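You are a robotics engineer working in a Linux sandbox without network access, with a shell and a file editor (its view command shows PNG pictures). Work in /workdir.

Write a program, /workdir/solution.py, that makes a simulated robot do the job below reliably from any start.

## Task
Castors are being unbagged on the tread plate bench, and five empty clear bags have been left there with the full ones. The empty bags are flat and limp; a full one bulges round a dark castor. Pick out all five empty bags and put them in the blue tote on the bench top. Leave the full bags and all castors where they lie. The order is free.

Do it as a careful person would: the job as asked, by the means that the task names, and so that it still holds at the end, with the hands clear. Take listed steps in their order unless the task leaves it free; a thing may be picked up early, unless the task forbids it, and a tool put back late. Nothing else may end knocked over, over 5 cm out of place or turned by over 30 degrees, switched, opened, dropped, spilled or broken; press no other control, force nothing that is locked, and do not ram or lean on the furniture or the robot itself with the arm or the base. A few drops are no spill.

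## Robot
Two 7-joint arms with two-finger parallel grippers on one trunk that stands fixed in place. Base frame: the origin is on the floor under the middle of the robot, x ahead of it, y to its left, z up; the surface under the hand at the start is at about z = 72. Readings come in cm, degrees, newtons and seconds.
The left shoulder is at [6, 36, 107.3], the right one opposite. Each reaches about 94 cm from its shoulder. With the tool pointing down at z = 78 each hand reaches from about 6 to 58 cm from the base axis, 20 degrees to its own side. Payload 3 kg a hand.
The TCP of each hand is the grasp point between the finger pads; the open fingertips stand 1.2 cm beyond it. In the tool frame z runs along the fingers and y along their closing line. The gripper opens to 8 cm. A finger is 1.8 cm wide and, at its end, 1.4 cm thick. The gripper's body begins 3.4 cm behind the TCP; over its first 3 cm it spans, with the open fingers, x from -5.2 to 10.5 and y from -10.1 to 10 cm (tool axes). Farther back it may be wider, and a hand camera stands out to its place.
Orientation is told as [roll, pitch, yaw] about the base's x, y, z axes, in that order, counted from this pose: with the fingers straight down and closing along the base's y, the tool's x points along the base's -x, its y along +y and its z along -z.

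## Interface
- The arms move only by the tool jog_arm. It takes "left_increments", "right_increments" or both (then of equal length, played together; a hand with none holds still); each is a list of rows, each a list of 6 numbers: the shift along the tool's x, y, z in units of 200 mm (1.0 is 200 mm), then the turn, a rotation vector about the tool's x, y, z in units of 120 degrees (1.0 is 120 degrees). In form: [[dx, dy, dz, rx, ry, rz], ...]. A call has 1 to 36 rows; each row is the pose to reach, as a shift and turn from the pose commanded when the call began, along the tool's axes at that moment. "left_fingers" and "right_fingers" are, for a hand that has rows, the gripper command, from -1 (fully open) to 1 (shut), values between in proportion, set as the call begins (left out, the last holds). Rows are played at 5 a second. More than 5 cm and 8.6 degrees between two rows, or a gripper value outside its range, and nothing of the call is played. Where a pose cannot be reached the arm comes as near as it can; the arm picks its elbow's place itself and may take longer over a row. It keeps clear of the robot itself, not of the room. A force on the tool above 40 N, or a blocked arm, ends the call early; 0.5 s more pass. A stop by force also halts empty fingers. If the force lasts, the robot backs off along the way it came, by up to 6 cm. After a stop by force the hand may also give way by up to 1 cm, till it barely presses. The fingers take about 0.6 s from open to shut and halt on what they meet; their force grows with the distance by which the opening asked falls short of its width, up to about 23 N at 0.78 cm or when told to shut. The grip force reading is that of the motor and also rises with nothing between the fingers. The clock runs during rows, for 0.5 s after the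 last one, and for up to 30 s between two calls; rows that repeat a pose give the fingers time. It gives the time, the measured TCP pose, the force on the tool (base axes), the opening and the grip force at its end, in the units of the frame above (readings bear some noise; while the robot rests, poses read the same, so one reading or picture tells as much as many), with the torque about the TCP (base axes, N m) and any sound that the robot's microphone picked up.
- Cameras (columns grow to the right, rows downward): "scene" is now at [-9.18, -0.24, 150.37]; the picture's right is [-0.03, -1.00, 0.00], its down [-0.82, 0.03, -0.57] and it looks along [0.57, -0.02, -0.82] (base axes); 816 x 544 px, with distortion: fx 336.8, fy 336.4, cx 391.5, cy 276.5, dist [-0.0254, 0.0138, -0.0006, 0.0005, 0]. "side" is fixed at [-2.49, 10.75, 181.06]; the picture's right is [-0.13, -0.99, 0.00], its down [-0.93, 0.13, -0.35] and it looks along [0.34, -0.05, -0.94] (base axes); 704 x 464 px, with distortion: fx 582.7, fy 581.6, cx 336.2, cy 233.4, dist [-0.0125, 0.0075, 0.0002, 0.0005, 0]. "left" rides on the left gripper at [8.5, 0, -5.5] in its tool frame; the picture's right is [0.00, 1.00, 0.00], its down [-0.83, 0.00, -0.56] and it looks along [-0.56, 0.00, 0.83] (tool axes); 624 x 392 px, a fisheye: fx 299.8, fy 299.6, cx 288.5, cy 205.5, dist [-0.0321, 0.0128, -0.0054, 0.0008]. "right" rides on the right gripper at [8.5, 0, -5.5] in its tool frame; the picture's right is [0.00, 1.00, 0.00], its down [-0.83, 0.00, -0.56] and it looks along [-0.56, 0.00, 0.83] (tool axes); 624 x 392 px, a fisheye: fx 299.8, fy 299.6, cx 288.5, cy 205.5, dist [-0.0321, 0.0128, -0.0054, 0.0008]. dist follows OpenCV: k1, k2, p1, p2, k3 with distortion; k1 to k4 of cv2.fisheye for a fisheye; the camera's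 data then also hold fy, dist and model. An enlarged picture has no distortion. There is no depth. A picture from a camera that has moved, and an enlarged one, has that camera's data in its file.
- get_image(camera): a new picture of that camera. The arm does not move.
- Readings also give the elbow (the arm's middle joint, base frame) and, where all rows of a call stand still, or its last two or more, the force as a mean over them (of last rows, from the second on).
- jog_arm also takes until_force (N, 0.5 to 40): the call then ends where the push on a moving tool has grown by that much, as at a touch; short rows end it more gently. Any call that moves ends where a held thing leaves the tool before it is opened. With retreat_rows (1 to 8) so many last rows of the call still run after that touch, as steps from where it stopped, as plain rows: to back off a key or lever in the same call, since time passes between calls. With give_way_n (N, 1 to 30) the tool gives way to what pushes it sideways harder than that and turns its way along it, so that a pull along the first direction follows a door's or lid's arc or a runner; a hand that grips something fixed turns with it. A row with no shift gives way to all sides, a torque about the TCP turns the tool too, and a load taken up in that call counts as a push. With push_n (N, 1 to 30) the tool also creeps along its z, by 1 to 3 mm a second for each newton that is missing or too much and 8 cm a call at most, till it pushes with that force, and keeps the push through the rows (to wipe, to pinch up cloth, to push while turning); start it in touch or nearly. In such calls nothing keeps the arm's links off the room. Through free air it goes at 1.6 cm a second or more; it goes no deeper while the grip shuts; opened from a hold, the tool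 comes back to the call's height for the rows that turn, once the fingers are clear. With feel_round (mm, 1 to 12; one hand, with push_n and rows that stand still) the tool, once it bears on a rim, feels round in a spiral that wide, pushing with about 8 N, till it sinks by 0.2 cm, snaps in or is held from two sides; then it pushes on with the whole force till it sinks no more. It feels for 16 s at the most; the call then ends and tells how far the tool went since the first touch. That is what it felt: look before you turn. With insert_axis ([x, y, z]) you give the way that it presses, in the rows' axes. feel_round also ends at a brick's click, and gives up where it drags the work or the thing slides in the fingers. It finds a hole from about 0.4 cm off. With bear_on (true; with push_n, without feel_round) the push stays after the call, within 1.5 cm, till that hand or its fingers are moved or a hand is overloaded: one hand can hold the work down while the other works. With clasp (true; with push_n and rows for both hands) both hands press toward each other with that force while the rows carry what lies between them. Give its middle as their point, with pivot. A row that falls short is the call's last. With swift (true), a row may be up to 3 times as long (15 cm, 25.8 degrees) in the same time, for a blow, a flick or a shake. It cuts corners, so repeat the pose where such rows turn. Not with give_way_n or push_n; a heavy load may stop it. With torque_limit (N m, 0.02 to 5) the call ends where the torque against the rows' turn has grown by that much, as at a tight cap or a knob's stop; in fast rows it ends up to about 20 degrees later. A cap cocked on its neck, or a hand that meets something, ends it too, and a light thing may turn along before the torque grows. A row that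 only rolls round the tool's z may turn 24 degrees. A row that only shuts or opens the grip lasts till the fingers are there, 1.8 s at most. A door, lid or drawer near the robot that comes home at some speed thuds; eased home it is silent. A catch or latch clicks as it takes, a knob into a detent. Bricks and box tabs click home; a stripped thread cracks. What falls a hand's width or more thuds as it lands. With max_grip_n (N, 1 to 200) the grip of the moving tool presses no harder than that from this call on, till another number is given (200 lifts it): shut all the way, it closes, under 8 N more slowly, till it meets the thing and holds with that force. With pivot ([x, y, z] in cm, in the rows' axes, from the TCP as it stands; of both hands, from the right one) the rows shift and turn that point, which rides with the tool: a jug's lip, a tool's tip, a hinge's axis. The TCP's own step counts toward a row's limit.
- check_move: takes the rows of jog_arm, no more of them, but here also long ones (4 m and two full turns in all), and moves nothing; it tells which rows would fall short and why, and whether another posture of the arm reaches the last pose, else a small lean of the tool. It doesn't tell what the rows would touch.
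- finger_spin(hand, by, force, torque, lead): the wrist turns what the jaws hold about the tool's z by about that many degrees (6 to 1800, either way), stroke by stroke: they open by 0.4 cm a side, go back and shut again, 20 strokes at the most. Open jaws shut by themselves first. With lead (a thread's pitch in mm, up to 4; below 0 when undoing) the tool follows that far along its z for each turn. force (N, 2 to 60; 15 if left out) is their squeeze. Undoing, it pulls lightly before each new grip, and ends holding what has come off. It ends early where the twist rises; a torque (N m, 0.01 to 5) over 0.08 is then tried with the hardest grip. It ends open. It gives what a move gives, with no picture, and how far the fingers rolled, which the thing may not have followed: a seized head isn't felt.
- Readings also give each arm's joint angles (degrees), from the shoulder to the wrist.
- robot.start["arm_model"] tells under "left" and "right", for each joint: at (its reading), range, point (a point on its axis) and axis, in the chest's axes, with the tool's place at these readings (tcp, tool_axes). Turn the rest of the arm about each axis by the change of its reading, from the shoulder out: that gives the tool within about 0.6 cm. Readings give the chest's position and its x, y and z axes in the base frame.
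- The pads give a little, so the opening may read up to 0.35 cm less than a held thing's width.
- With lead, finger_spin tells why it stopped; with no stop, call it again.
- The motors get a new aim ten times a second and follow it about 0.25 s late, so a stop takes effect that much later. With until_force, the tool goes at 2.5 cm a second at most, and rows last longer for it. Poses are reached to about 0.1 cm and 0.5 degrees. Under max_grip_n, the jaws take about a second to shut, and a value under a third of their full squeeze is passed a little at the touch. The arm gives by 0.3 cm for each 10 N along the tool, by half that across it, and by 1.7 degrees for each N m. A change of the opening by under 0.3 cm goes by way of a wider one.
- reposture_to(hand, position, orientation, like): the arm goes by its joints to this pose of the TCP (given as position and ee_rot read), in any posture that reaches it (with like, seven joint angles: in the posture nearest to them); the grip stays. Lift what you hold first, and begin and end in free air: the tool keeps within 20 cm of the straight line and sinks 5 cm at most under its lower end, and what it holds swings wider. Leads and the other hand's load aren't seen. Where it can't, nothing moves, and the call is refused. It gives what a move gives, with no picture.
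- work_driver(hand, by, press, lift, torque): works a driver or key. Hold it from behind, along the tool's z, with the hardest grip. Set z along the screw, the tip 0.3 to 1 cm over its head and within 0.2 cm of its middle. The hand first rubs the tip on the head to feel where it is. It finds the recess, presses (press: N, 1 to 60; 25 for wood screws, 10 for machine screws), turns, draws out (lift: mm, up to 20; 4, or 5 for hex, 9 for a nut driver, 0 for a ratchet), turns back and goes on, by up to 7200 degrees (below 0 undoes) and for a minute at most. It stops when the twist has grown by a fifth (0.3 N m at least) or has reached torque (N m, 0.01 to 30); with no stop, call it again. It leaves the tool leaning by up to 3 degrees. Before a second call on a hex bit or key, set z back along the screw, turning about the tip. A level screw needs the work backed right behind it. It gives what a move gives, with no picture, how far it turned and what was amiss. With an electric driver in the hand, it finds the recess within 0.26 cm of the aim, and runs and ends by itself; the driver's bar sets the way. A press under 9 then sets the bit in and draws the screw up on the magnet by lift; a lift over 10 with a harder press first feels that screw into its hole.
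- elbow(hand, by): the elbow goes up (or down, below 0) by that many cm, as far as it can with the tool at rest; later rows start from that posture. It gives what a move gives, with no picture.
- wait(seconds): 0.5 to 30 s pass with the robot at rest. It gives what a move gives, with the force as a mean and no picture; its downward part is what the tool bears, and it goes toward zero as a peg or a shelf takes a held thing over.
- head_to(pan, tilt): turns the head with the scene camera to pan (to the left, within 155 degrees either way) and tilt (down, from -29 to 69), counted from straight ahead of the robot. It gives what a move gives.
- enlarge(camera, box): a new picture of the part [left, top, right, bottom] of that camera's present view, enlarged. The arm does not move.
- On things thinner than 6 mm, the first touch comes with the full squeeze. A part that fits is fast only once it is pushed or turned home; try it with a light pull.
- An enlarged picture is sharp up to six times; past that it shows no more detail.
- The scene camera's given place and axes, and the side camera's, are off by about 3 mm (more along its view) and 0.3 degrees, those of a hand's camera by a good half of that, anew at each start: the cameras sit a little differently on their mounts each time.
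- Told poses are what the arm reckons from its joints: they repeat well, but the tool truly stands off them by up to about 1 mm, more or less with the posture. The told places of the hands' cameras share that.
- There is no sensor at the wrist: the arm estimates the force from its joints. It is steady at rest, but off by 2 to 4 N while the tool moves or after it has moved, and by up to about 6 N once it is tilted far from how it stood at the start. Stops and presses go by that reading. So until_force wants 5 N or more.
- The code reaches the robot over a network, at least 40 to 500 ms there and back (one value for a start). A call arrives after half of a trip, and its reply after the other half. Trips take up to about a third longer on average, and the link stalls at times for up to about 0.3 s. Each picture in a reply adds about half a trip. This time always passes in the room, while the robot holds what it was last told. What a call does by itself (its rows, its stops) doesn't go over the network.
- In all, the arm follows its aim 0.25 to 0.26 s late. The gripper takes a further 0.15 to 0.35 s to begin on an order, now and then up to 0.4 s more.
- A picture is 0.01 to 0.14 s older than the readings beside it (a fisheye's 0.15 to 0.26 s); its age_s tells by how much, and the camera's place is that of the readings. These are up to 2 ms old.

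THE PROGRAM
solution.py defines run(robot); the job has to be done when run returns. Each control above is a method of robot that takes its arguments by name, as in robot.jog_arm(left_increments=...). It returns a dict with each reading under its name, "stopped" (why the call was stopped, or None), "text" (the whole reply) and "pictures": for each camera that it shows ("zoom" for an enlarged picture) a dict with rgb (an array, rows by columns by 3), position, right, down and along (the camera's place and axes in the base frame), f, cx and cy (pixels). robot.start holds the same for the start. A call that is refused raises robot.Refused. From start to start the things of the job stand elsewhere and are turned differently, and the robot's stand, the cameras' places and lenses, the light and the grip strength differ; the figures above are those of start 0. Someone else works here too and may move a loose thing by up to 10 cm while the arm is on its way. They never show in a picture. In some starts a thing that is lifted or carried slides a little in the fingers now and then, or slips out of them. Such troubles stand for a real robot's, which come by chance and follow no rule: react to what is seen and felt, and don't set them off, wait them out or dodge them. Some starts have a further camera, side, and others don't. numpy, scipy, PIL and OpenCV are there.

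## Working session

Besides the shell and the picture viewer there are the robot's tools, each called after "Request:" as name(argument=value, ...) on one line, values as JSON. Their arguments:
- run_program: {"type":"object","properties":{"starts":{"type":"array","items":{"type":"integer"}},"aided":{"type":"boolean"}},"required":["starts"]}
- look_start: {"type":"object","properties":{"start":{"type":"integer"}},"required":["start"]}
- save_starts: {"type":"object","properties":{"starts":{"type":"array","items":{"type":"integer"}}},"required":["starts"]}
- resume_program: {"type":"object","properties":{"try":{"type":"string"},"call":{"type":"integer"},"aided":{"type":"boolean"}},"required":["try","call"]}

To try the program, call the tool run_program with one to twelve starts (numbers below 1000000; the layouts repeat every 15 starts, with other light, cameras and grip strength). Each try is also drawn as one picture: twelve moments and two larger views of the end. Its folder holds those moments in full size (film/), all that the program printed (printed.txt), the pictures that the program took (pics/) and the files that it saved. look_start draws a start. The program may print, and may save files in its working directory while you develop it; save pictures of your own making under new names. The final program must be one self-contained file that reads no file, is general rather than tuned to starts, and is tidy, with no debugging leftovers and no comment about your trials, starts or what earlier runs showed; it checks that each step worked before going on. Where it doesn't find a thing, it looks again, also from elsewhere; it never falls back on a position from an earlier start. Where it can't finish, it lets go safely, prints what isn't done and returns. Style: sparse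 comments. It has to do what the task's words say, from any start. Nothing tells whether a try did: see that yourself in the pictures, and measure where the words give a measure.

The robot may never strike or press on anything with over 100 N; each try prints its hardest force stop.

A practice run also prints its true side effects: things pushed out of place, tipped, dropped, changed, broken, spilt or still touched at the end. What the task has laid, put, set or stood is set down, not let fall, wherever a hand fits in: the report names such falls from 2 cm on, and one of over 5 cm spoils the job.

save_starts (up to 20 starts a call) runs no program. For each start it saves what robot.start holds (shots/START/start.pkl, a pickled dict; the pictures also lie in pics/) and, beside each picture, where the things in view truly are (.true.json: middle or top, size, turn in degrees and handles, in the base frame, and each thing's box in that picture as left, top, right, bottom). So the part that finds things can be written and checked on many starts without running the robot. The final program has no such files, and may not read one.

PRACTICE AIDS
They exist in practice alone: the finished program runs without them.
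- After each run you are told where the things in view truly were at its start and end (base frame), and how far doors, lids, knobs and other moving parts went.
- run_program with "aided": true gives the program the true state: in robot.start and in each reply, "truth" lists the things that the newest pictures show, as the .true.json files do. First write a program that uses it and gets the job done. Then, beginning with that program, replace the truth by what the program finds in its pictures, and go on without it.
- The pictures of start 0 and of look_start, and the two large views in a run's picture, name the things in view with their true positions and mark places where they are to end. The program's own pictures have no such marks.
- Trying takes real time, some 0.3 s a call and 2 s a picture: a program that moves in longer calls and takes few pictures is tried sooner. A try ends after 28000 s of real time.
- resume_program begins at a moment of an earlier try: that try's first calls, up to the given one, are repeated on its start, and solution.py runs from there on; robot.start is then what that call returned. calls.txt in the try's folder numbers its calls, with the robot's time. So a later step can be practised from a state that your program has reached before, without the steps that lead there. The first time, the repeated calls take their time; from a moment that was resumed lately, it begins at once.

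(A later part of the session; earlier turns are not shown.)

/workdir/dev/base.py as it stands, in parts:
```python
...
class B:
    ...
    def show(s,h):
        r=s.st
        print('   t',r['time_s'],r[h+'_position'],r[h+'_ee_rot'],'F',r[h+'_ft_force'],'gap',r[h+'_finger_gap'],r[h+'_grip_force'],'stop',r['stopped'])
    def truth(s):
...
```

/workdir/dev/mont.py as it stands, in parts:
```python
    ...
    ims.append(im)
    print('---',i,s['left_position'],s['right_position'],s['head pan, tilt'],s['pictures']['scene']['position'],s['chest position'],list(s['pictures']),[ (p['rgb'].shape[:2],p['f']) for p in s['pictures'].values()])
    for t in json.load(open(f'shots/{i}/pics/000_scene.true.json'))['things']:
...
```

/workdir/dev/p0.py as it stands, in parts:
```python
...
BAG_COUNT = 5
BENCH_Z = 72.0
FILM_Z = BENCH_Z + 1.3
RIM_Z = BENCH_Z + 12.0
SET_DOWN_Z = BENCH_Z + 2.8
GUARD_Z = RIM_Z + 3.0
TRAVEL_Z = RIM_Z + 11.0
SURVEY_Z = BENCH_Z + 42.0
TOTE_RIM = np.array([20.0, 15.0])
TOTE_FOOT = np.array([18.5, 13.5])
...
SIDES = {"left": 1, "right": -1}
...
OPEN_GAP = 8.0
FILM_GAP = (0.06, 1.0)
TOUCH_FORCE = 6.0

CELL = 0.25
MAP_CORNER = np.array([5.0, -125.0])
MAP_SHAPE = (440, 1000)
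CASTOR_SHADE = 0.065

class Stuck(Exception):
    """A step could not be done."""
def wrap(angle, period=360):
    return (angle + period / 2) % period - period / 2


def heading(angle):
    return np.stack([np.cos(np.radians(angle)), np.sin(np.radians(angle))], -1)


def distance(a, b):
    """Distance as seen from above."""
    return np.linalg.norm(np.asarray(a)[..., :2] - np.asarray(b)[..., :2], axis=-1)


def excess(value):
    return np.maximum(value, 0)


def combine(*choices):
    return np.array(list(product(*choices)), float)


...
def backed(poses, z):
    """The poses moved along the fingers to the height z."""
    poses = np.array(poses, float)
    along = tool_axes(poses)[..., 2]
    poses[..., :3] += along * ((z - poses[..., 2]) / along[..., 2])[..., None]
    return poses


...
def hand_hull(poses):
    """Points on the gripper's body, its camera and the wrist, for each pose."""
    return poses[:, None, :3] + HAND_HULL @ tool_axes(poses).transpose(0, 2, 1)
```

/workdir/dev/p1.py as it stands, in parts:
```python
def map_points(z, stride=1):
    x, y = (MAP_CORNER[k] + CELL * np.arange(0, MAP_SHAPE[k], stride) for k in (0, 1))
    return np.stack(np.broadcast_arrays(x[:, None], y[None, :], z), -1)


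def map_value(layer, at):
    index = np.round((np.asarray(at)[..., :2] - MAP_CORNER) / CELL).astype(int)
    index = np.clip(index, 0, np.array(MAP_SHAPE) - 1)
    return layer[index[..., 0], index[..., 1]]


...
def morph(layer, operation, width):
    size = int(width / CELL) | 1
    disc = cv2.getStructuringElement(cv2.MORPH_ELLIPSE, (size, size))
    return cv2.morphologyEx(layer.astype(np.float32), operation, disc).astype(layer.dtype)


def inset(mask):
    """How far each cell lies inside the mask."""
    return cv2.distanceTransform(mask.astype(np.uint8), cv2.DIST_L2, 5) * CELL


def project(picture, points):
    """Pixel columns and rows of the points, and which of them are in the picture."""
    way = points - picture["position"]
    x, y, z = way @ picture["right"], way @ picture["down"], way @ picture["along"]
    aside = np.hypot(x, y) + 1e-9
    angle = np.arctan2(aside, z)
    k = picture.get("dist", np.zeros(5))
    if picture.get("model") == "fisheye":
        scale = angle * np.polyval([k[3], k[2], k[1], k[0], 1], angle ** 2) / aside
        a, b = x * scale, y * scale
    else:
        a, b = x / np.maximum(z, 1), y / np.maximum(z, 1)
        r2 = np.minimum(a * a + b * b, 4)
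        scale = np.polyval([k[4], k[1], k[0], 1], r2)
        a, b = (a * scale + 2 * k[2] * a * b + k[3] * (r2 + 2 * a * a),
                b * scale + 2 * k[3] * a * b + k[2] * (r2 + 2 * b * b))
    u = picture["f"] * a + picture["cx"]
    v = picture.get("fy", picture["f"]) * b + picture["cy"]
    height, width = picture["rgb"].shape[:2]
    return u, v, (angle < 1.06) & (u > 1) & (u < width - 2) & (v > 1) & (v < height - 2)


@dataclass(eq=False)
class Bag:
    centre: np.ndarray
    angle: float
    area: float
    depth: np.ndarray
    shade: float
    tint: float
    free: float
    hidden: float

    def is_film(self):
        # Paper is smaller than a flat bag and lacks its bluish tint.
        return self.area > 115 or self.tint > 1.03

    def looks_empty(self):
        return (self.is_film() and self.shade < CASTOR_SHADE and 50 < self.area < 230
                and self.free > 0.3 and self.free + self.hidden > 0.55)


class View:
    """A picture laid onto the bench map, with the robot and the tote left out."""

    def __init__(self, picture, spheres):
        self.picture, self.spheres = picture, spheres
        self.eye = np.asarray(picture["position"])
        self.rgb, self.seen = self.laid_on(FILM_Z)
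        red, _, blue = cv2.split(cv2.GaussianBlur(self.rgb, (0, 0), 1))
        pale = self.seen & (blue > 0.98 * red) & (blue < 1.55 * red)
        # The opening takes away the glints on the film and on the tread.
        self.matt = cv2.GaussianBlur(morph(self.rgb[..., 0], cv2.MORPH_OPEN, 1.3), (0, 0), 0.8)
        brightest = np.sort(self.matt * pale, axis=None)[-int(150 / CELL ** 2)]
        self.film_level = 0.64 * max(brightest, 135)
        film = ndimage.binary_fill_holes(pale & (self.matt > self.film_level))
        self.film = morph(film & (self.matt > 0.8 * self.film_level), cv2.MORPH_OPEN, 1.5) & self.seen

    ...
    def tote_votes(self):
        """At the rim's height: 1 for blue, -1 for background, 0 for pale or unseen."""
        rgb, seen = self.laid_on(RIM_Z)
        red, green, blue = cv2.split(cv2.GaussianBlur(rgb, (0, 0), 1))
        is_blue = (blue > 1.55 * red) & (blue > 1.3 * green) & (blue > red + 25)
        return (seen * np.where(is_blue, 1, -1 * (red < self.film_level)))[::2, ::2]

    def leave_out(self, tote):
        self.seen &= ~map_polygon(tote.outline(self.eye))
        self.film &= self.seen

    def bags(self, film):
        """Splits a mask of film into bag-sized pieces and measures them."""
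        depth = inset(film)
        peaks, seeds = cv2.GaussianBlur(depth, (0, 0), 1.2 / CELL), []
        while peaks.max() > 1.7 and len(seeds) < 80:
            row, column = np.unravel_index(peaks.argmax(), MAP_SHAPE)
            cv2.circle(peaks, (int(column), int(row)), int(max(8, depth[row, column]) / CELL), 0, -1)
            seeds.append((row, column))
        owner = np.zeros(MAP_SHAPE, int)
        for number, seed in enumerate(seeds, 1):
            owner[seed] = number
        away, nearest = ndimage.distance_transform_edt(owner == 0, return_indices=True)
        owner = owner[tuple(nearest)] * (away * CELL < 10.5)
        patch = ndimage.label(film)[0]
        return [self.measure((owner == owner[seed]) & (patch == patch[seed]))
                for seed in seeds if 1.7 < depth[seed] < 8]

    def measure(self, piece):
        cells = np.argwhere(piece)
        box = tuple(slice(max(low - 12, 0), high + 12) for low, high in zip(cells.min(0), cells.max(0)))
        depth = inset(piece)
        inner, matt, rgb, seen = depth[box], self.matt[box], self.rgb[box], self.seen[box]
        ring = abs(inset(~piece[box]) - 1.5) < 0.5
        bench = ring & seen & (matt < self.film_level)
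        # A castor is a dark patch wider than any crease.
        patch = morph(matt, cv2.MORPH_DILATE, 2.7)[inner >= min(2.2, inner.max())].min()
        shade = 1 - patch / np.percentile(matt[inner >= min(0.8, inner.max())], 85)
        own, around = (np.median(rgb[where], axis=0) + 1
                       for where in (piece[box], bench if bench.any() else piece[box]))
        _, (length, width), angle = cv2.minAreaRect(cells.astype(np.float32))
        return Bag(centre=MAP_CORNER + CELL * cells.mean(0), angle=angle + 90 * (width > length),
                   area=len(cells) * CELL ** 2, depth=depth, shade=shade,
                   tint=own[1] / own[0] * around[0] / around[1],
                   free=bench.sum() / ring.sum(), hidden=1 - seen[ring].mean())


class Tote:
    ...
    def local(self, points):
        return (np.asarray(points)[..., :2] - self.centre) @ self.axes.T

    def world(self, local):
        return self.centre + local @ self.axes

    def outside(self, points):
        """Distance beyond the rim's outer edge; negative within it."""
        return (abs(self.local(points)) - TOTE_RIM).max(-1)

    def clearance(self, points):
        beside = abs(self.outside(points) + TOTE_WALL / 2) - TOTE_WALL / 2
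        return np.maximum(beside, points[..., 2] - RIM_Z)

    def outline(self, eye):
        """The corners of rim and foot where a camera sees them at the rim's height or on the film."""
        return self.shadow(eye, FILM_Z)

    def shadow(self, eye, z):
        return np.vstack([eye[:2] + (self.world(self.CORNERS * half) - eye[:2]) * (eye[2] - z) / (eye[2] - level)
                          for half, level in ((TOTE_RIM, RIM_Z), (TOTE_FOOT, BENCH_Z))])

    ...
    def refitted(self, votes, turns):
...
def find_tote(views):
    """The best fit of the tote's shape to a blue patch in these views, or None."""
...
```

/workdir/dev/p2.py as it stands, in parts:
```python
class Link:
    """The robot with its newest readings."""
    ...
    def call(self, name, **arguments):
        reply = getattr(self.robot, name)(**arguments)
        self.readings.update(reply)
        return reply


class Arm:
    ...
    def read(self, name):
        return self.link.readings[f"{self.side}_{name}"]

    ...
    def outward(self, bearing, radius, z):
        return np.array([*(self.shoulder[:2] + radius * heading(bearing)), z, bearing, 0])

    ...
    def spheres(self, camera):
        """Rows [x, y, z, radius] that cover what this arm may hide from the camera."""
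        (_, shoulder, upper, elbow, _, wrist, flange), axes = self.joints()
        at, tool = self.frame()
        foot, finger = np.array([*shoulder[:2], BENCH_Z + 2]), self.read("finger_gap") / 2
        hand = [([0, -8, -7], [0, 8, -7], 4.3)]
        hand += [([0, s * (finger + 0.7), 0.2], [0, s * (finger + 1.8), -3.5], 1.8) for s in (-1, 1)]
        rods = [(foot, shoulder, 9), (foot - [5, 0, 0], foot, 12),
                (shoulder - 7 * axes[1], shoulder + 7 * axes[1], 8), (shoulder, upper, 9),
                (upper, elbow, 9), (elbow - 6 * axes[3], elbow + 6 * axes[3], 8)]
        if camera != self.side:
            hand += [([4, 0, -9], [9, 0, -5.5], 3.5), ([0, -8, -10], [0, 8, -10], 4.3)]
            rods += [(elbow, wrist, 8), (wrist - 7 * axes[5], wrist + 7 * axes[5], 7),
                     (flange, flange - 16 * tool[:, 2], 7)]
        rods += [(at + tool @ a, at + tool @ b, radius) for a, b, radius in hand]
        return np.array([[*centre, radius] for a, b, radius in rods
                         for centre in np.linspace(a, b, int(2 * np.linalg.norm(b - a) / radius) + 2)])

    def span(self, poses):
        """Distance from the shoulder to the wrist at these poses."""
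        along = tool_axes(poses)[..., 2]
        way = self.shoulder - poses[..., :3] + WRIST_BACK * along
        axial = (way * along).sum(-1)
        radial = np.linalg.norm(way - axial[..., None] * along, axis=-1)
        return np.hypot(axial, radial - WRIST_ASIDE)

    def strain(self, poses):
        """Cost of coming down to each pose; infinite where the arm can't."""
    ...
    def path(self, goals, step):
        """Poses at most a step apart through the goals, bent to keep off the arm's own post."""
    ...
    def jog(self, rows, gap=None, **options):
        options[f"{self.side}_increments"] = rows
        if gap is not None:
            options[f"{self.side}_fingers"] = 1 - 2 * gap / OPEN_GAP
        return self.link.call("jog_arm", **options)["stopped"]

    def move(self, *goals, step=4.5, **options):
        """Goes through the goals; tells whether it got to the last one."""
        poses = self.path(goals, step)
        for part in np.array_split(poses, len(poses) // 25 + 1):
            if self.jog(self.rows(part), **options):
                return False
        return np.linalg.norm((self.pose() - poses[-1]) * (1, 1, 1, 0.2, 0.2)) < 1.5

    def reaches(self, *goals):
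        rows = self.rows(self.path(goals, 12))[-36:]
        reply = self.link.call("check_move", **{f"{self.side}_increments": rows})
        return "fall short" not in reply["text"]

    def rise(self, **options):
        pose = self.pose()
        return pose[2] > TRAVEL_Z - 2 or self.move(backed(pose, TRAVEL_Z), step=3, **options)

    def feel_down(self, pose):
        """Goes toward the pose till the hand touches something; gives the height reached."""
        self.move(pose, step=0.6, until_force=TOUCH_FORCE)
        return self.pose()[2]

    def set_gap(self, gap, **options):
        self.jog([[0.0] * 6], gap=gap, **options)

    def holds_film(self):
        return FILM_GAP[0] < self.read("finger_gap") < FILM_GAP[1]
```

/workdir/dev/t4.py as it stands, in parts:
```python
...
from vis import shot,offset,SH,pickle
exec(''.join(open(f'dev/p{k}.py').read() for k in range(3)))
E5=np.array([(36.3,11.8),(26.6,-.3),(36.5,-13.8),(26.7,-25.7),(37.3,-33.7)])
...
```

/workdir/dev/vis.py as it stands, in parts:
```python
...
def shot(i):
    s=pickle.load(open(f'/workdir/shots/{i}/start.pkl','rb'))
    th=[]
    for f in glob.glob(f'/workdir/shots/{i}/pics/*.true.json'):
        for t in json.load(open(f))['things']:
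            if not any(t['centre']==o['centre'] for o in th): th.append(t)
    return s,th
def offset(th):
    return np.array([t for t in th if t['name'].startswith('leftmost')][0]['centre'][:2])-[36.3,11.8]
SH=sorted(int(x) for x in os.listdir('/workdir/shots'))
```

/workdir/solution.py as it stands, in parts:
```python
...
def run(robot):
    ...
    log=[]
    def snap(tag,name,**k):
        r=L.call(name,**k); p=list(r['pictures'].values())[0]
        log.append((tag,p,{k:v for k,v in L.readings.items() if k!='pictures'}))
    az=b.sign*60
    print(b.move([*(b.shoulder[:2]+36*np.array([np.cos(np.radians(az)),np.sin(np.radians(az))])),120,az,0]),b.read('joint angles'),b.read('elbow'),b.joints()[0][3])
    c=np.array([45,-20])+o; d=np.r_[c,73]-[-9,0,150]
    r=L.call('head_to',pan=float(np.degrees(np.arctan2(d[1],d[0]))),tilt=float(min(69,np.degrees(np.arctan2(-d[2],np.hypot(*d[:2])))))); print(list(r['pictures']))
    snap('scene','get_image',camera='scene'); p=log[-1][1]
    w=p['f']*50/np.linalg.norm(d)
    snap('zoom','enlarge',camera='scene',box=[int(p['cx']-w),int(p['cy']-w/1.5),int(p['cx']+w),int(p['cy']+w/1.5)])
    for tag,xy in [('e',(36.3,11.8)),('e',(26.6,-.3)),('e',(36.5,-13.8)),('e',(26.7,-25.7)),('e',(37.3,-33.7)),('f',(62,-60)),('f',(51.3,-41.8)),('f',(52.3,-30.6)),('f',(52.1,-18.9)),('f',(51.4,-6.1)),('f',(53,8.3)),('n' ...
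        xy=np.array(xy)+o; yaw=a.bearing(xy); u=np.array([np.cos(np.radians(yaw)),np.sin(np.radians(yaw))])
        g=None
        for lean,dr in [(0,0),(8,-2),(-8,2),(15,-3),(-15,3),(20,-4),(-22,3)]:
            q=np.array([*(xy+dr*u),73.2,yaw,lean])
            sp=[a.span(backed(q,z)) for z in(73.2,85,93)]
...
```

```bash
cd /workdir; python3 - <<'E'
import re
s=open('dev/p1.py').read()
a=s.index('@dataclass'); b=s.index('class View')
s=s[:a]+'''@dataclass(eq=False)
class Bag:
    centre: np.ndarray
    angle: float        # of the long side
    area: float
    depth: np.ndarray   # map of the distance from its edge
    shade: float        # contrast of its darkest broad patch
    tint: float
    free: float         # share of the outline that borders on bare bench
    hidden: float       # share of the outline that is out of view
    handled: bool = False

    def is_film(self):
        # Paper is smaller than a flat bag and lacks its bluish tint.
        return self.area > 115 or self.tint > 1.035

    def may_be_empty(self):
        return self.handled or (self.is_film() and self.shade < 1.25 * CASTOR_SHADE and 45 < self.area < 230
                                and self.free > 0.3 and self.free + self.hidden > 0.5)

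    def looks_empty(self):
        return self.handled or (self.may_be_empty() and self.shade < CASTOR_SHADE
                                and self.area > 90 and self.hidden < 0.35)

    def plainly_empty(self):
        return self.handled or (self.looks_empty() and self.area > 105 and self.free > 0.78)


'''+s[b:]
s=s.replace('cv2.MORPH_OPEN, 1.3), (0, 0), 0.8)','cv2.MORPH_OPEN, 1.0), (0, 0), 0.8)')
s=s.replace('''        patch = morph(matt, cv2.MORPH_DILATE, 2.7)[inner >= min(2.2, inner.max())].min()
        shade = 1 - patch / np.percentile(matt[inner >= min(0.8, inner.max())], 85)
''','''        patch = np.percentile(morph(matt, cv2.MORPH_CLOSE, 2.0)[inner >= min(1.5, inner.max())], 8)
        shade = 1 - patch / np.percentile(matt[inner >= min(0.8, inner.max())], 90)
''')
s=s.replace('''    def outline(self, eye):
        """The corners of rim and foot where a camera sees them at the rim's height or on the film."""
        return self.shadow(eye, FILM_Z)

    def shadow(self, eye, z):
''','''    def shadow(self, eye, z):
        """The corners of rim and foot, cast from a camera onto the height z."""
''').replace('tote.outline(self.eye)','tote.shadow(self.eye, FILM_Z)')
s=s.replace('''    def bags(self, film):''','''    def bare(self):
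        return morph(self.seen & (self.matt < 0.85 * self.film_level), cv2.MORPH_OPEN, 4.0)

    def shows_gone(self, bag):
        return (self.seen & ~self.film)[bag.depth > bag.depth.max() / 3].mean() > 0.4

    def bags(self, film):''')
open('dev/p1.py','w').write(s)
s=open('dev/p0.py').read()
s=s.replace('CASTOR_SHADE = 0.065','CASTOR_SHADE = 0.093').replace('TOUCH_FORCE = 6.0','TOUCH_FORCE = 6.0\nPINCH_PUSH = 8.0\nPINCH_GAPS = (5.5, 7.0, 4.5, 8.0)\nMAX_ROUNDS = 40')
open('dev/p0.py','w').write(s)
s=open('dev/p2.py').read()
s=s.replace('''        poses = self.path(goals, step)
        for part''','''        poses = self.path([*goals, goals[-1]], step)
        for part''')
open('dev/p2.py','w').write(s)
E
cat > dev/p3.py <<'E'
def ranked(poses, costs, count=8):
    """The cheapest possible poses as (cost, pose), each unlike the ones before it."""
    chosen = []
    while len(chosen) < count and np.isfinite(costs).any():
        best = costs.argmin()
        chosen.append((costs[best], poses[best]))
        alike = (abs(poses - poses[best]) < (5, 5, 5, 25, 5)).all(1)
        costs = np.where(alike, np.inf, costs)
    return chosen


def wall_cost(poses, tote):
    """Cost of passing the tote's walls on the way down to each pose."""
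    room = np.min([tote.clearance(hand_hull(backed(poses, z))).min(1)
                   for z in (poses[:, 2], RIM_Z - 6, RIM_Z - 2)], axis=0)
    return np.where(room > 1.2, 1.5 * excess(3.5 - room) ** 2, np.inf)


def pinch_poses(arm, bag, gap, tote, heap):
    """Poses with both fingertips on the bag and the hand clear of the tote and the full bags."""
    shifts = np.arange(-6, 6.1, 1.5)
    spots = bag.centre + combine(shifts, shifts)
    spots = spots[map_value(bag.depth, spots) > 1.2]
    poses = np.array([[*spot, FILM_Z, bearing + arm.sign * twist, lean]
                      for spot, bearing in zip(spots, arm.bearing(spots))
                      for twist in range(-195, 106, 15)
                      for lean in (0, 8, -8, 15, -15, 20, -22, -30, -36)]).reshape(-1, 5)
    if not len(poses):
        return []
    across = heading(poses[:, 3] + 90) * (gap / 2 + 0.5)
    costs = (arm.strain(poses) + wall_cost(poses, tote) + 0.3 * distance(poses, bag.centre) ** 2
             + 2 * np.sin(np.radians(poses[:, 3] - bag.angle)) ** 2)
    for tip in (poses[:, :2] + across, poses[:, :2] - across):
        costs += 3 * excess(1 - map_value(bag.depth, tip)) + 20 * map_value(heap, tip)
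    bulge = BENCH_Z + np.minimum(6.5, 1.6 * inset(morph(heap, cv2.MORPH_DILATE, 5.0)))
    hull = hand_hull(poses)
    return ranked(poses, costs + 4 * excess(map_value(bulge, hull) - hull[..., 2]).max(1))


def set_down_poses(arm, tote, overhang, used):
    """Poses inside the tote; the overhang is where the bag's middle lies from the fingers at yaw 0."""
    spots = tote.world(combine(np.arange(-12, 12.1, 1.5), np.arange(-7, 7.1, 1.0)))
    poses = np.array([[*spot, SET_DOWN_Z, tote.angle + quarter, lean] for spot in spots
                      for quarter in range(-270, 271, 90) for lean in (0, 10, -10, 20, -20)])
    middles = (poses[:, :2] + overhang[0] * heading(poses[:, 3]) + overhang[1] * heading(poses[:, 3] + 90))
    costs = (arm.strain(poses) + wall_cost(poses, tote)
             + (excess(abs(tote.local(middles)) - (TOTE_FOOT - 9)) ** 2).sum(1))
    for spot in used:
        costs += 0.03 * excess(11 - distance(middles, tote.world(spot))) ** 2
    return ranked(poses, costs)


class Job:
    def __init__(self, robot):
        self.link = Link(robot)
        self.arms = [Arm(self.link, side) for side in SIDES]
        self.arm = self.tote = self.pinched_at = None
        self.leads = []     # bags on the bench that may be empty
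        self.tried = []     # places where a look or a pinch came to nothing
        self.lost_at = []   # places where a bag got away from the fingers
        self.stowed = []    # places in the tote where a bag was set down
        self.once_bare = np.zeros(MAP_SHAPE, bool)
        self.heap = np.zeros(MAP_SHAPE, bool)

    def view(self, camera, picture=None):
        picture = picture or self.link.call("get_image", camera=camera)["pictures"][camera]
        return View(picture, np.vstack([arm.spheres(camera) for arm in self.arms]))

    def head_view(self, at):
        way = np.array([*at[:2], BENCH_Z]) - self.link.robot.start["pictures"]["scene"]["position"]
        aim = np.degrees([np.arctan2(way[1], way[0]), np.arctan2(-way[2], np.hypot(*way[:2]))])
        if abs(aim - self.link.readings["head pan, tilt"]).max() > 10:
            self.link.call("head_to", pan=float(aim[0]), tilt=float(min(aim[1], 68)))
        return self.view("scene")

    def take_in(self, view):
        """Brings the maps and the leads up to date; gives this view's possibly empty bags."""
        view.leave_out(self.tote)
        bags = [bag for bag in view.bags(view.film) if bag.may_be_empty()]
        if self.lost_at:
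            # A bag that got away may be crumpled, but it lies where the bench was bare.
            for stray in view.bags(morph(view.film & self.once_bare, cv2.MORPH_OPEN, 3.5)):
                if stray.area > 35 and stray.is_film() and distance(self.lost_at, stray.centre).min() < 25:
                    stray.handled = True
                    twins = [bag for bag in bags if distance(bag.centre, stray.centre) < 7]
                    if not any(bag.plainly_empty() for bag in twins):
                        bags = [bag for bag in bags if bag not in twins] + [stray]
        self.once_bare |= view.bare()
        self.heap = np.where(view.seen, view.film, self.heap)
        self.leads = [lead for lead in self.leads if not view.shows_gone(lead)]
        for bag in bags:
            twins = [lead for lead in self.leads if distance(lead.centre, bag.centre) < 7]
            if bag.plainly_empty() or not any(lead.plainly_empty() for lead in twins):
                self.leads = [lead for lead in self.leads if lead not in twins] + [bag]
        for bag in bags + self.leads:
            if bag.looks_empty():
                self.heap &= ~morph(bag.depth > 0, cv2.MORPH_DILATE, 2.0)
        return bags

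    def use(self, arm):
        """Makes this the working arm, with the other one out of its way."""
        if arm is not self.arm:
            self.park(next(other for other in self.arms if other is not arm))
            self.arm = arm

    def park(self, arm):
        self.travel(arm, arm.outward(60 * arm.sign, 36, SURVEY_Z + 6))

    def travel(self, arm, pose, **options):
        """Moves an empty hand through free air, in another posture if the present one won't do."""
        if not (arm.rise() or arm.rise()):
            raise Stuck(f"the {arm.side} hand can't be lifted")
        if arm.move(pose, **options):
            return True
        try:
            self.link.call("reposture_to", hand=arm.side, position=pose[:3].tolist(),
                           orientation=[0.0, float(-pose[4]), float(wrap(pose[3]))], like=arm.model["at"])
        except self.link.robot.Refused:
            return False
        return arm.move(pose, **options)

    def other_views(self):
        """Views from more and more places."""
        for spot in self.lost_at[-1:]:
            bearing, radius = self.arm.bearing(spot), distance(spot, self.arm.shoulder)
            if self.travel(self.arm, self.arm.outward(bearing, np.clip(radius - 15, 32, 68), SURVEY_Z)):
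                yield self.view(self.arm.side)
        for arm in self.arms:
            self.park(arm)
        for y in (0, 60, -60):
            yield self.head_view((50, y))
        for arm in self.arms:
            for bearing, radius in ((35, 32), (-10, 32), (-55, 38), (-25, 62), (10, 60)):
                self.use(arm)
                if self.travel(arm, arm.outward(arm.sign * bearing, radius, SURVEY_Z)):
                    yield self.view(arm.side)

    def survey(self):
        pictures = self.link.robot.start["pictures"]
        views = [self.view(camera, pictures.get(camera)) for camera in ("scene", *SIDES)]
        further = self.other_views()
        while not (tote := find_tote(views[-3:])):
            views.append(next(further, None))
            if views[-1] is None:
                raise Stuck("the blue tote was not found")
        self.tote = tote
        for view in views:
            self.take_in(view)

    def follow_tote(self, views):
        """Fits the tote anew; tells whether it stands where it was thought to."""
        votes = [(view.eye, view.tote_votes()) for view in views]
        old, self.tote = self.tote, self.tote.refitted(votes, range(-20, 21, 10))
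        return distance(old.centre, self.tote.centre) < 1.5 and abs(old.angle - self.tote.angle) < 4

    def failures(self, bag):
        return sum(distance(spot, bag.centre) < 5 for spot in self.tried)

    def plain_lead(self):
        """The plainly empty bag nearest to the tote, so that the way there is clear."""
        leads = [lead for lead in self.leads if lead.plainly_empty() and self.failures(lead) < 6]
        return min(leads, key=lambda lead: self.tote.outside(lead.centre), default=None)

    def doubtful_lead(self):
        leads = [lead for lead in self.leads if not self.failures(lead)]
        return min(leads, key=lambda lead: lead.shade - 0.2 * (lead.free + lead.hidden), default=None)

    def search(self):
        for view in self.other_views():
            self.take_in(view)
            if self.plain_lead():
                return True
        return False

    def plan_pinch(self, bag, gap):
        """The arm that best reaches both the bag and the tote, and its pinch poses."""
        plans = []
        for arm in self.arms:
            pinches = pinch_poses(arm, bag, gap, self.tote, self.heap)
            places = pinches and set_down_poses(arm, self.tote, (0, 0), [])
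            if places:
                cost = pinches[0][0] + places[0][0] + 5 * (arm is not self.arm)
                plans.append((cost, arm, [pose for _, pose in pinches]))
        return min(plans, key=lambda plan: plan[0])[1:] if plans else (None, [])

    def inspect(self, lead, gap):
        """Looks at a lead from close above; gives the bag if it lies there and is empty."""
        self.leads.remove(lead)
        arm, poses = self.plan_pinch(lead, gap)
        if arm is None:
            return None
        self.use(arm)
        above = backed(poses[0], TRAVEL_Z)
        behind = above - [*(4 * heading(above[3])), 0, 0, 0]
        if not self.travel(arm, behind if 25 < arm.span(behind) < 70 else above, gap=gap):
            return None
        view = self.view(arm.side)
        if self.tote.outside(lead.centre) < 25:
            self.follow_tote([view, self.head_view(self.tote.centre)])
        bags = [bag for bag in self.take_in(view) if bag.looks_empty() and distance(bag.centre, lead.centre) < 5]
        return bags[0] if bags else None

    def pinch(self, bag, gap):
        """Presses the open fingers onto the bag, gathers it up and lifts it."""
        arm = self.arm
        poses = (pose for _, pose in pinch_poses(arm, bag, gap, self.tote, self.heap))
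        pose = next((pose for pose in poses if arm.reaches(backed(pose, TRAVEL_Z), pose)), None)
        if pose is None or not arm.move(backed(pose, TRAVEL_Z), backed(pose, GUARD_Z), gap=gap):
            return False
        if not self.lower(backed(pose, FILM_Z - 1.5), FILM_Z + 1.2):
            return False
        self.pinched_at = pose
        self.once_bare |= bag.depth > 0
        arm.set_gap(0, push_n=PINCH_PUSH)
        arm.set_gap(0)
        if not arm.holds_film():
            self.lost_at.append(pose[:2])
            arm.set_gap(gap)
            return False
        self.leads = [lead for lead in self.leads if distance(lead.centre, bag.centre) > 5]
        return self.carry(backed(pose, TRAVEL_Z), step=2.5)

    def lower(self, pose, low_enough):
        """Feels down toward the pose; an early touch is believed only if it comes again."""
        for _ in range(2):
            z = self.arm.feel_down(pose)
            if z < low_enough:
                return True
            self.arm.move(backed(pose, z + 1.5))
        return False

    def carry(self, *goals, step=3.5):
        """Moves the held bag through the goals; tells whether it is still held."""
        for _ in range(3):
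            arrived = self.arm.move(*goals, step=step)
            if not self.arm.holds_film():
                self.lost_at.append(self.arm.pose()[:2])
                return False
            if arrived:
                return True
            goals = goals[-1:]
        self.put_back()
        return False

    def route(self, pose):
        """Way to a pose above the tote that goes straight in over the nearest wall."""
        above = backed(pose, TRAVEL_Z)
        entry = self.tote.world(np.clip(self.tote.local(self.arm.pose()), 10 - TOTE_RIM, TOTE_RIM - 10))
        gates = np.linspace([*entry, *above[2:]], above, 5)
        spans = self.arm.span(gates)
        return [*gates[(spans > 25) & (spans < 69)][:1], above]

    def plan_set_down(self, overhang):
        for _, pose in set_down_poses(self.arm, self.tote, overhang, self.stowed):
            if self.arm.reaches(*self.route(pose), pose):
                return pose
        return None

    def stow(self, bag):
        """Carries the held bag to the tote and sets it down inside."""
        arm = self.arm
        overhang = heading(self.pinched_at[3] + np.array([0, 90])) @ (bag.centre - self.pinched_at[:2])
        for _ in range(4):
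            pose = self.plan_set_down(overhang)
            if pose is None:
                break
            spot, turn = self.tote.local(pose), pose[3] - self.tote.angle
            if not self.carry(*self.route(pose)):
                return False
            if not self.follow_tote([self.view(arm.side), self.head_view(self.tote.centre)]):
                continue
            pose = np.array([*self.tote.world(spot), SET_DOWN_Z, self.tote.angle + turn, pose[4]])
            if not self.carry(backed(pose, GUARD_Z)):
                return False
            if self.lower(pose, SET_DOWN_Z + 3.5):
                arm.set_gap(OPEN_GAP)
                arm.rise()
                return self.confirm_stowed(pose)
            if not self.carry(backed(pose, TRAVEL_Z)):
                return False
        self.put_back()
        return False

    def confirm_stowed(self, pose):
        view = self.view(self.arm.side)
        if (view.film & (distance(map_points(FILM_Z), pose) < 10)).sum() * CELL ** 2 < 30:
            self.lost_at.append(pose[:2])
            return False
        self.stowed.append(self.tote.local(pose))
        return True

    def put_back(self):
        """Sets a held bag down where it was picked up."""
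        arm = self.arm
        if arm is None or not arm.holds_film():
            return
        arm.rise()
        if arm.move(backed(self.pinched_at, TRAVEL_Z)):
            arm.feel_down(backed(self.pinched_at, FILM_Z + 0.5))
        else:
            arm.feel_down(backed(arm.pose(), SET_DOWN_Z))
        self.lost_at.append(arm.pose()[:2])
        arm.set_gap(OPEN_GAP)
        arm.rise()

    def fetch(self, lead):
        gap = PINCH_GAPS[self.failures(lead) % len(PINCH_GAPS)]
        bag = self.inspect(lead, gap)
        if bag and self.pinch(bag, gap) and self.stow(bag):
            return True
        self.tried.append(lead.centre)
        if bag:
            self.arm.rise()
            self.take_in(self.view(self.arm.side))
        return False

    def work(self):
        self.survey()
        searched = False
        for _ in range(MAX_ROUNDS):
            missing = len(self.stowed) < BAG_COUNT
            if not self.plain_lead() and not searched:
                if missing:
                    searched = not self.search()
                else:
                    self.park(self.arm)
                    self.take_in(self.head_view((self.tote.centre + self.pinched_at[:2]) / 2))
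                    searched = True
            lead = self.plain_lead() or (self.doubtful_lead() if missing else None)
            if lead is None:
                return
            if self.fetch(lead):
                searched = False

    def finish(self):
        self.put_back()
        if self.arm:
            self.arm.rise()


def run(robot):
    job = Job(robot)
    for stage in (job.work, job.finish):
        try:
            stage()
        except (Stuck, robot.Refused) as trouble:
            print(f"Stopped: {trouble}")
    left = BAG_COUNT - len(job.stowed)
    if left > 0:
        print(f"Not done: {left} of the {BAG_COUNT} empty bags could not be set down in the tote.")
    else:
        print("All five empty bags are in the tote.")
E
cat > dev/dbg.py <<'E'


import time as _t, pickle as _p, functools as _f
_LOG=[]
def _fmt(v):
    if isinstance(v,Bag): return 'Bag(%.1f,%.1f a%d ang%d s%.3f t%.2f f%.2f h%.2f%s%s)'%(*v.centre,v.area,v.angle,v.shade,v.tint,v.free,v.hidden,' H'*v.handled,' P'*bool(v.plainly_empty()))
    if isinstance(v,np.ndarray): return str(np.round(v,1).tolist())
    if isinstance(v,(list,tuple)): return '['+', '.join(map(_fmt,v))+']'
    if isinstance(v,Arm): return v.side
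    if isinstance(v,View): return 'V'
    return str(v)
def _tr(cls,name):
    f=getattr(cls,name)
    @_f.wraps(f)
    def g(s,*a,**k):
        r=f(s,*a,**k)
        print('#',name,_fmt(a),'->',_fmt(r),_fmt(s.tote.place) if name in('follow_tote','survey') else '')
        return r
    setattr(cls,name,g)
for _n in 'survey follow_tote take_in inspect pinch lower carry plan_set_down stow confirm_stowed put_back fetch search use'.split():
    if hasattr(Job,_n): _tr(Job,_n)
_call=Link.call; _N=[0]; _TR={}
def _c(s,name,**k):
    t=_t.time(); r=_call(s,name,**k); _N[0]+=1
    h=[x for x in SIDES if x+'_increments' in k]
    m=' %d %s %s (%.0fs)'%(_N[0],name,{a.replace('_increments',''):(len(b) if 'incr' in a else b) for a,b in k.items()},_t.time()-t)
    if name=='check_move': m+=' '+r['text']
    elif h: m+=' t%s %s %s F%s gap %s/%s %s'%(r['time_s'],*[r[h[0]+'_'+x] for x in('position','ee_rot','ft_force','finger_gap','grip_force')],r['stopped'] or '')
    if h and name=='jog_arm': m+=''.join(' !!'+l for l in r['text'].split('\n') if not l.startswith(('left','right','chest','head','time_s','stopped')))
    print(m)
    for c,p in r.get('pictures',{}).items():
        _LOG.append((_N[0],c,{**p,'rgb':cv2.imencode('.png',p['rgb'])[1]},{a:b for a,b in s.readings.items() if a not in('pictures','text')}))
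    for x in r.get('truth',[]):
        if 'empty' in x['name'] or 'tote' in x['name'] or 'full' in x['name']:
            key=tuple(np.round(x['centre']))
            if not any(np.linalg.norm(np.subtract(key,o))<2.5 for o in _TR) and ('full' not in x['name'] or 0):
                print('      TRUTH',x['name'][:14],x['centre'],x.get('top_z'),x.get('yaw')); _TR[key]=1
    return r
Link.call=_c
_run=run
def run(robot):
    try: _run(robot)
    finally:
        _p.dump(_LOG,open('log.pkl','wb')); print('\n'*3000)
E
cat > dev/build.sh <<'E'
cd /workdir; cat dev/p0.py dev/p1.py dev/p2.py dev/p3.py > solution.py
for f in "$@"; do cat dev/$f.py >> solution.py; done
python3 -c "import ast;ast.parse(open('solution.py').read())"; wc -l solution.py; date
E
cat > dev/t7.py <<'E'
import sys,time,types; sys.path.insert(0,'dev')
from vis import shot,offset,SH,pickle
exec(''.join(open(f'dev/p{k}.py').read() for k in range(4)))
E5=np.array([(36.3,11.8),(26.6,-.3),(36.5,-13.8),(26.7,-25.7),(37.3,-33.7)])
for i in SH:
    s,th=shot(i); o=offset(th)
    j=Job(types.SimpleNamespace(start=s)); j.survey()
    P=[l for l in j.leads if l.plainly_empty()]
    print(i,'plain true',sum(distance(E5+o,l.centre).min()<3 for l in P),'false',[(l.centre-o).round().tolist() for l in P if distance(E5+o,l.centre).min()>=3],'doubtful',len(j.leads)-len(P),end=' | ' if i not in(0,9,10,13) else '\n')
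    if i in(0,9,10,13):
        for l in sorted(P,key=lambda l:j.tote.outside(l.centre)):
            t=time.time(); arm,ps=j.plan_pinch(l,5.5); j.arm=arm
            if arm is None: print('none');continue
            c,sp=set_down_poses(arm,j.tote,(0,0),j.stowed)[0]; j.stowed.append(j.tote.local(sp))
            print('   ',arm.side,l.centre.round(1),(ps[0][:2]-l.centre).round(1),ps[0][3:].round(),'cross %d'%wrap(ps[0][3]-l.angle,180),'span %.1f'%arm.span(ps[0]),'-> %.1f'%c,j.tote.local(sp).round(1),sp[3:].round(),'%.1fs'%(time.time()-t))
E
python3 dev/t7.py; sh dev/build.sh dbg
```

```text
0 plain true 5 false [] doubtful 3
    left [35.9 11.8] [0. 0.] [66.  0.] cross 27 span 32.5 -> 1.8 [9. 0.] [0. 0.] 1.3s
    left [26.  -0.4] [0. 0.] [-61.   0.] cross -2 span 35.3 -> 1.8 [-3. -0.] [0. 0.] 1.4s
    left [ 36.2 -14. ] [0. 0.] [-59.   0.] cross 45 span 51.3 -> 2.8 [3. 4.] [90.  0.] 1.3s
    left [ 25.8 -25.3] [0. 0.] [-102.    0.] cross 6 span 57.2 -> 3.3 [ 3. -4.] [-90.   0.] 1.3s
    left [ 36.4 -33.2] [0. 0.] [-36.   0.] cross 53 span 68.0 -> 4.1 [-4.5  4. ] [90.  0.] 1.3s
1 plain true 3 false [] doubtful 5 | 2 plain true 4 false [] doubtful 5 | 3 plain true 5 false [] doubtful 1 | 4 plain true 5 false [] doubtful 2 | 5 plain true 5 false [] doubtful 7 | 6 plain true 4 false [] doubtful 2 | 7 plain true 5 false [] doubtful 5 | 8 plain true 5 false [] doubtful 1 | 9 plain true 3 false [] doubtful 4
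    left [36.2 25.3] [0. 0.] [-49.  -8.] cross 54 span 28.7 -> 0.1 [-3.  3.] [83.  0.] 1.4s
    left [26.  13.8] [0. 0.] [-93. -15.] cross 15 span 28.1 -> 1.0 [3. 2.] [83.  0.] 1.3s
    left [37.7  6.9] [0. 0.] [-28.   0.] cross 62 span 36.7 -> 3.2 [-4.5  1. ] [83.  0.] 1.3s
10 plain true 4 false [] doubtful 3
    right [ 80.6 -27.9] [0. 0.] [66.  0.] cross 27 span 67.6 -> 3.4 [-4.5 -0. ] [0. 0.] 1.0s
    right [ 70.8 -40.2] [0. 0.] [-34.   0.] cross 24 span 57.7 -> 6.0 [-4.5  3. ] [90. 10.] 1.1s
    right [ 80.9 -54.2] [-1.5  0. ] [-59.   0.] cross 42 span 68.2 -> 7.7 [-1.5 -0. ] [ 0. 10.] 1.0s
    right [ 81.6 -73.6] [-1.5  1.5] [-41.  15.] cross 50 span 70.6 -> 10.3 [-4.5  5. ] [90. 10.] 1.0s
11 plain true 5 false [] doubtful 4 | 12 plain true 5 false [] doubtful 5 | 13 plain true 4 false [] doubtful 6
    left [41.2  6.3] [0. 0.] [5. 0.] cross -33 span 39.6 -> 1.8 [ 9. -0.] [1. 0.] 1.3s
    left [31.2 -5.6] [0. 0.] [-59.   0.] cross -1 span 42.0 -> 1.8 [-3.  0.] [1. 0.] 1.3s
    left [ 42.3 -18. ] [0.  1.5] [-40.   0.] cross 63 span 56.6 -> 2.8 [ 3. -4.] [-89.   0.] 1.2s
    left [ 42.4 -39.1] [0.  1.5] [-199.  -30.] cross 68 span 69.3 -> 3.2 [3. 4.] [91.  0.] 1.2s
14 plain true 4 false [] doubtful 3 | 15 plain true 5 false [] doubtful 4 | 16 plain true 4 false [] doubtful 3 | 17 plain true 4 false [] doubtful 8 | 18 plain true 4 false [] doubtful 4 | 19 plain true 4 false [] doubtful 4 | 20 plain true 4 false [] doubtful 6 | 21 plain true 4 false [] doubtful 3 | 22 plain true 5 false [] doubtful 3 | 23 plain true 5 false [] doubtful 2 | 24 plain true 1 false [] doubtful 2 | 25 plain true 4 false [] doubtful 3 | 26 plain true 5 false [] doubtful 4 | 27 plain true 4 false [] doubtful 3 | 28 plain true 4 false [] doubtful 6 | 29 plain true 4 false [] doubtful 6 | 32 plain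 true 4 false [] doubtful 5 | 33 plain true 5 false [] doubtful 1 | 35 plain true 4 false [] doubtful 5 | 38 plain true 4 false [] doubtful 5 | 42 plain true 4 false [] doubtful 6 | 853 solution.py
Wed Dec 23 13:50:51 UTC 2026
```

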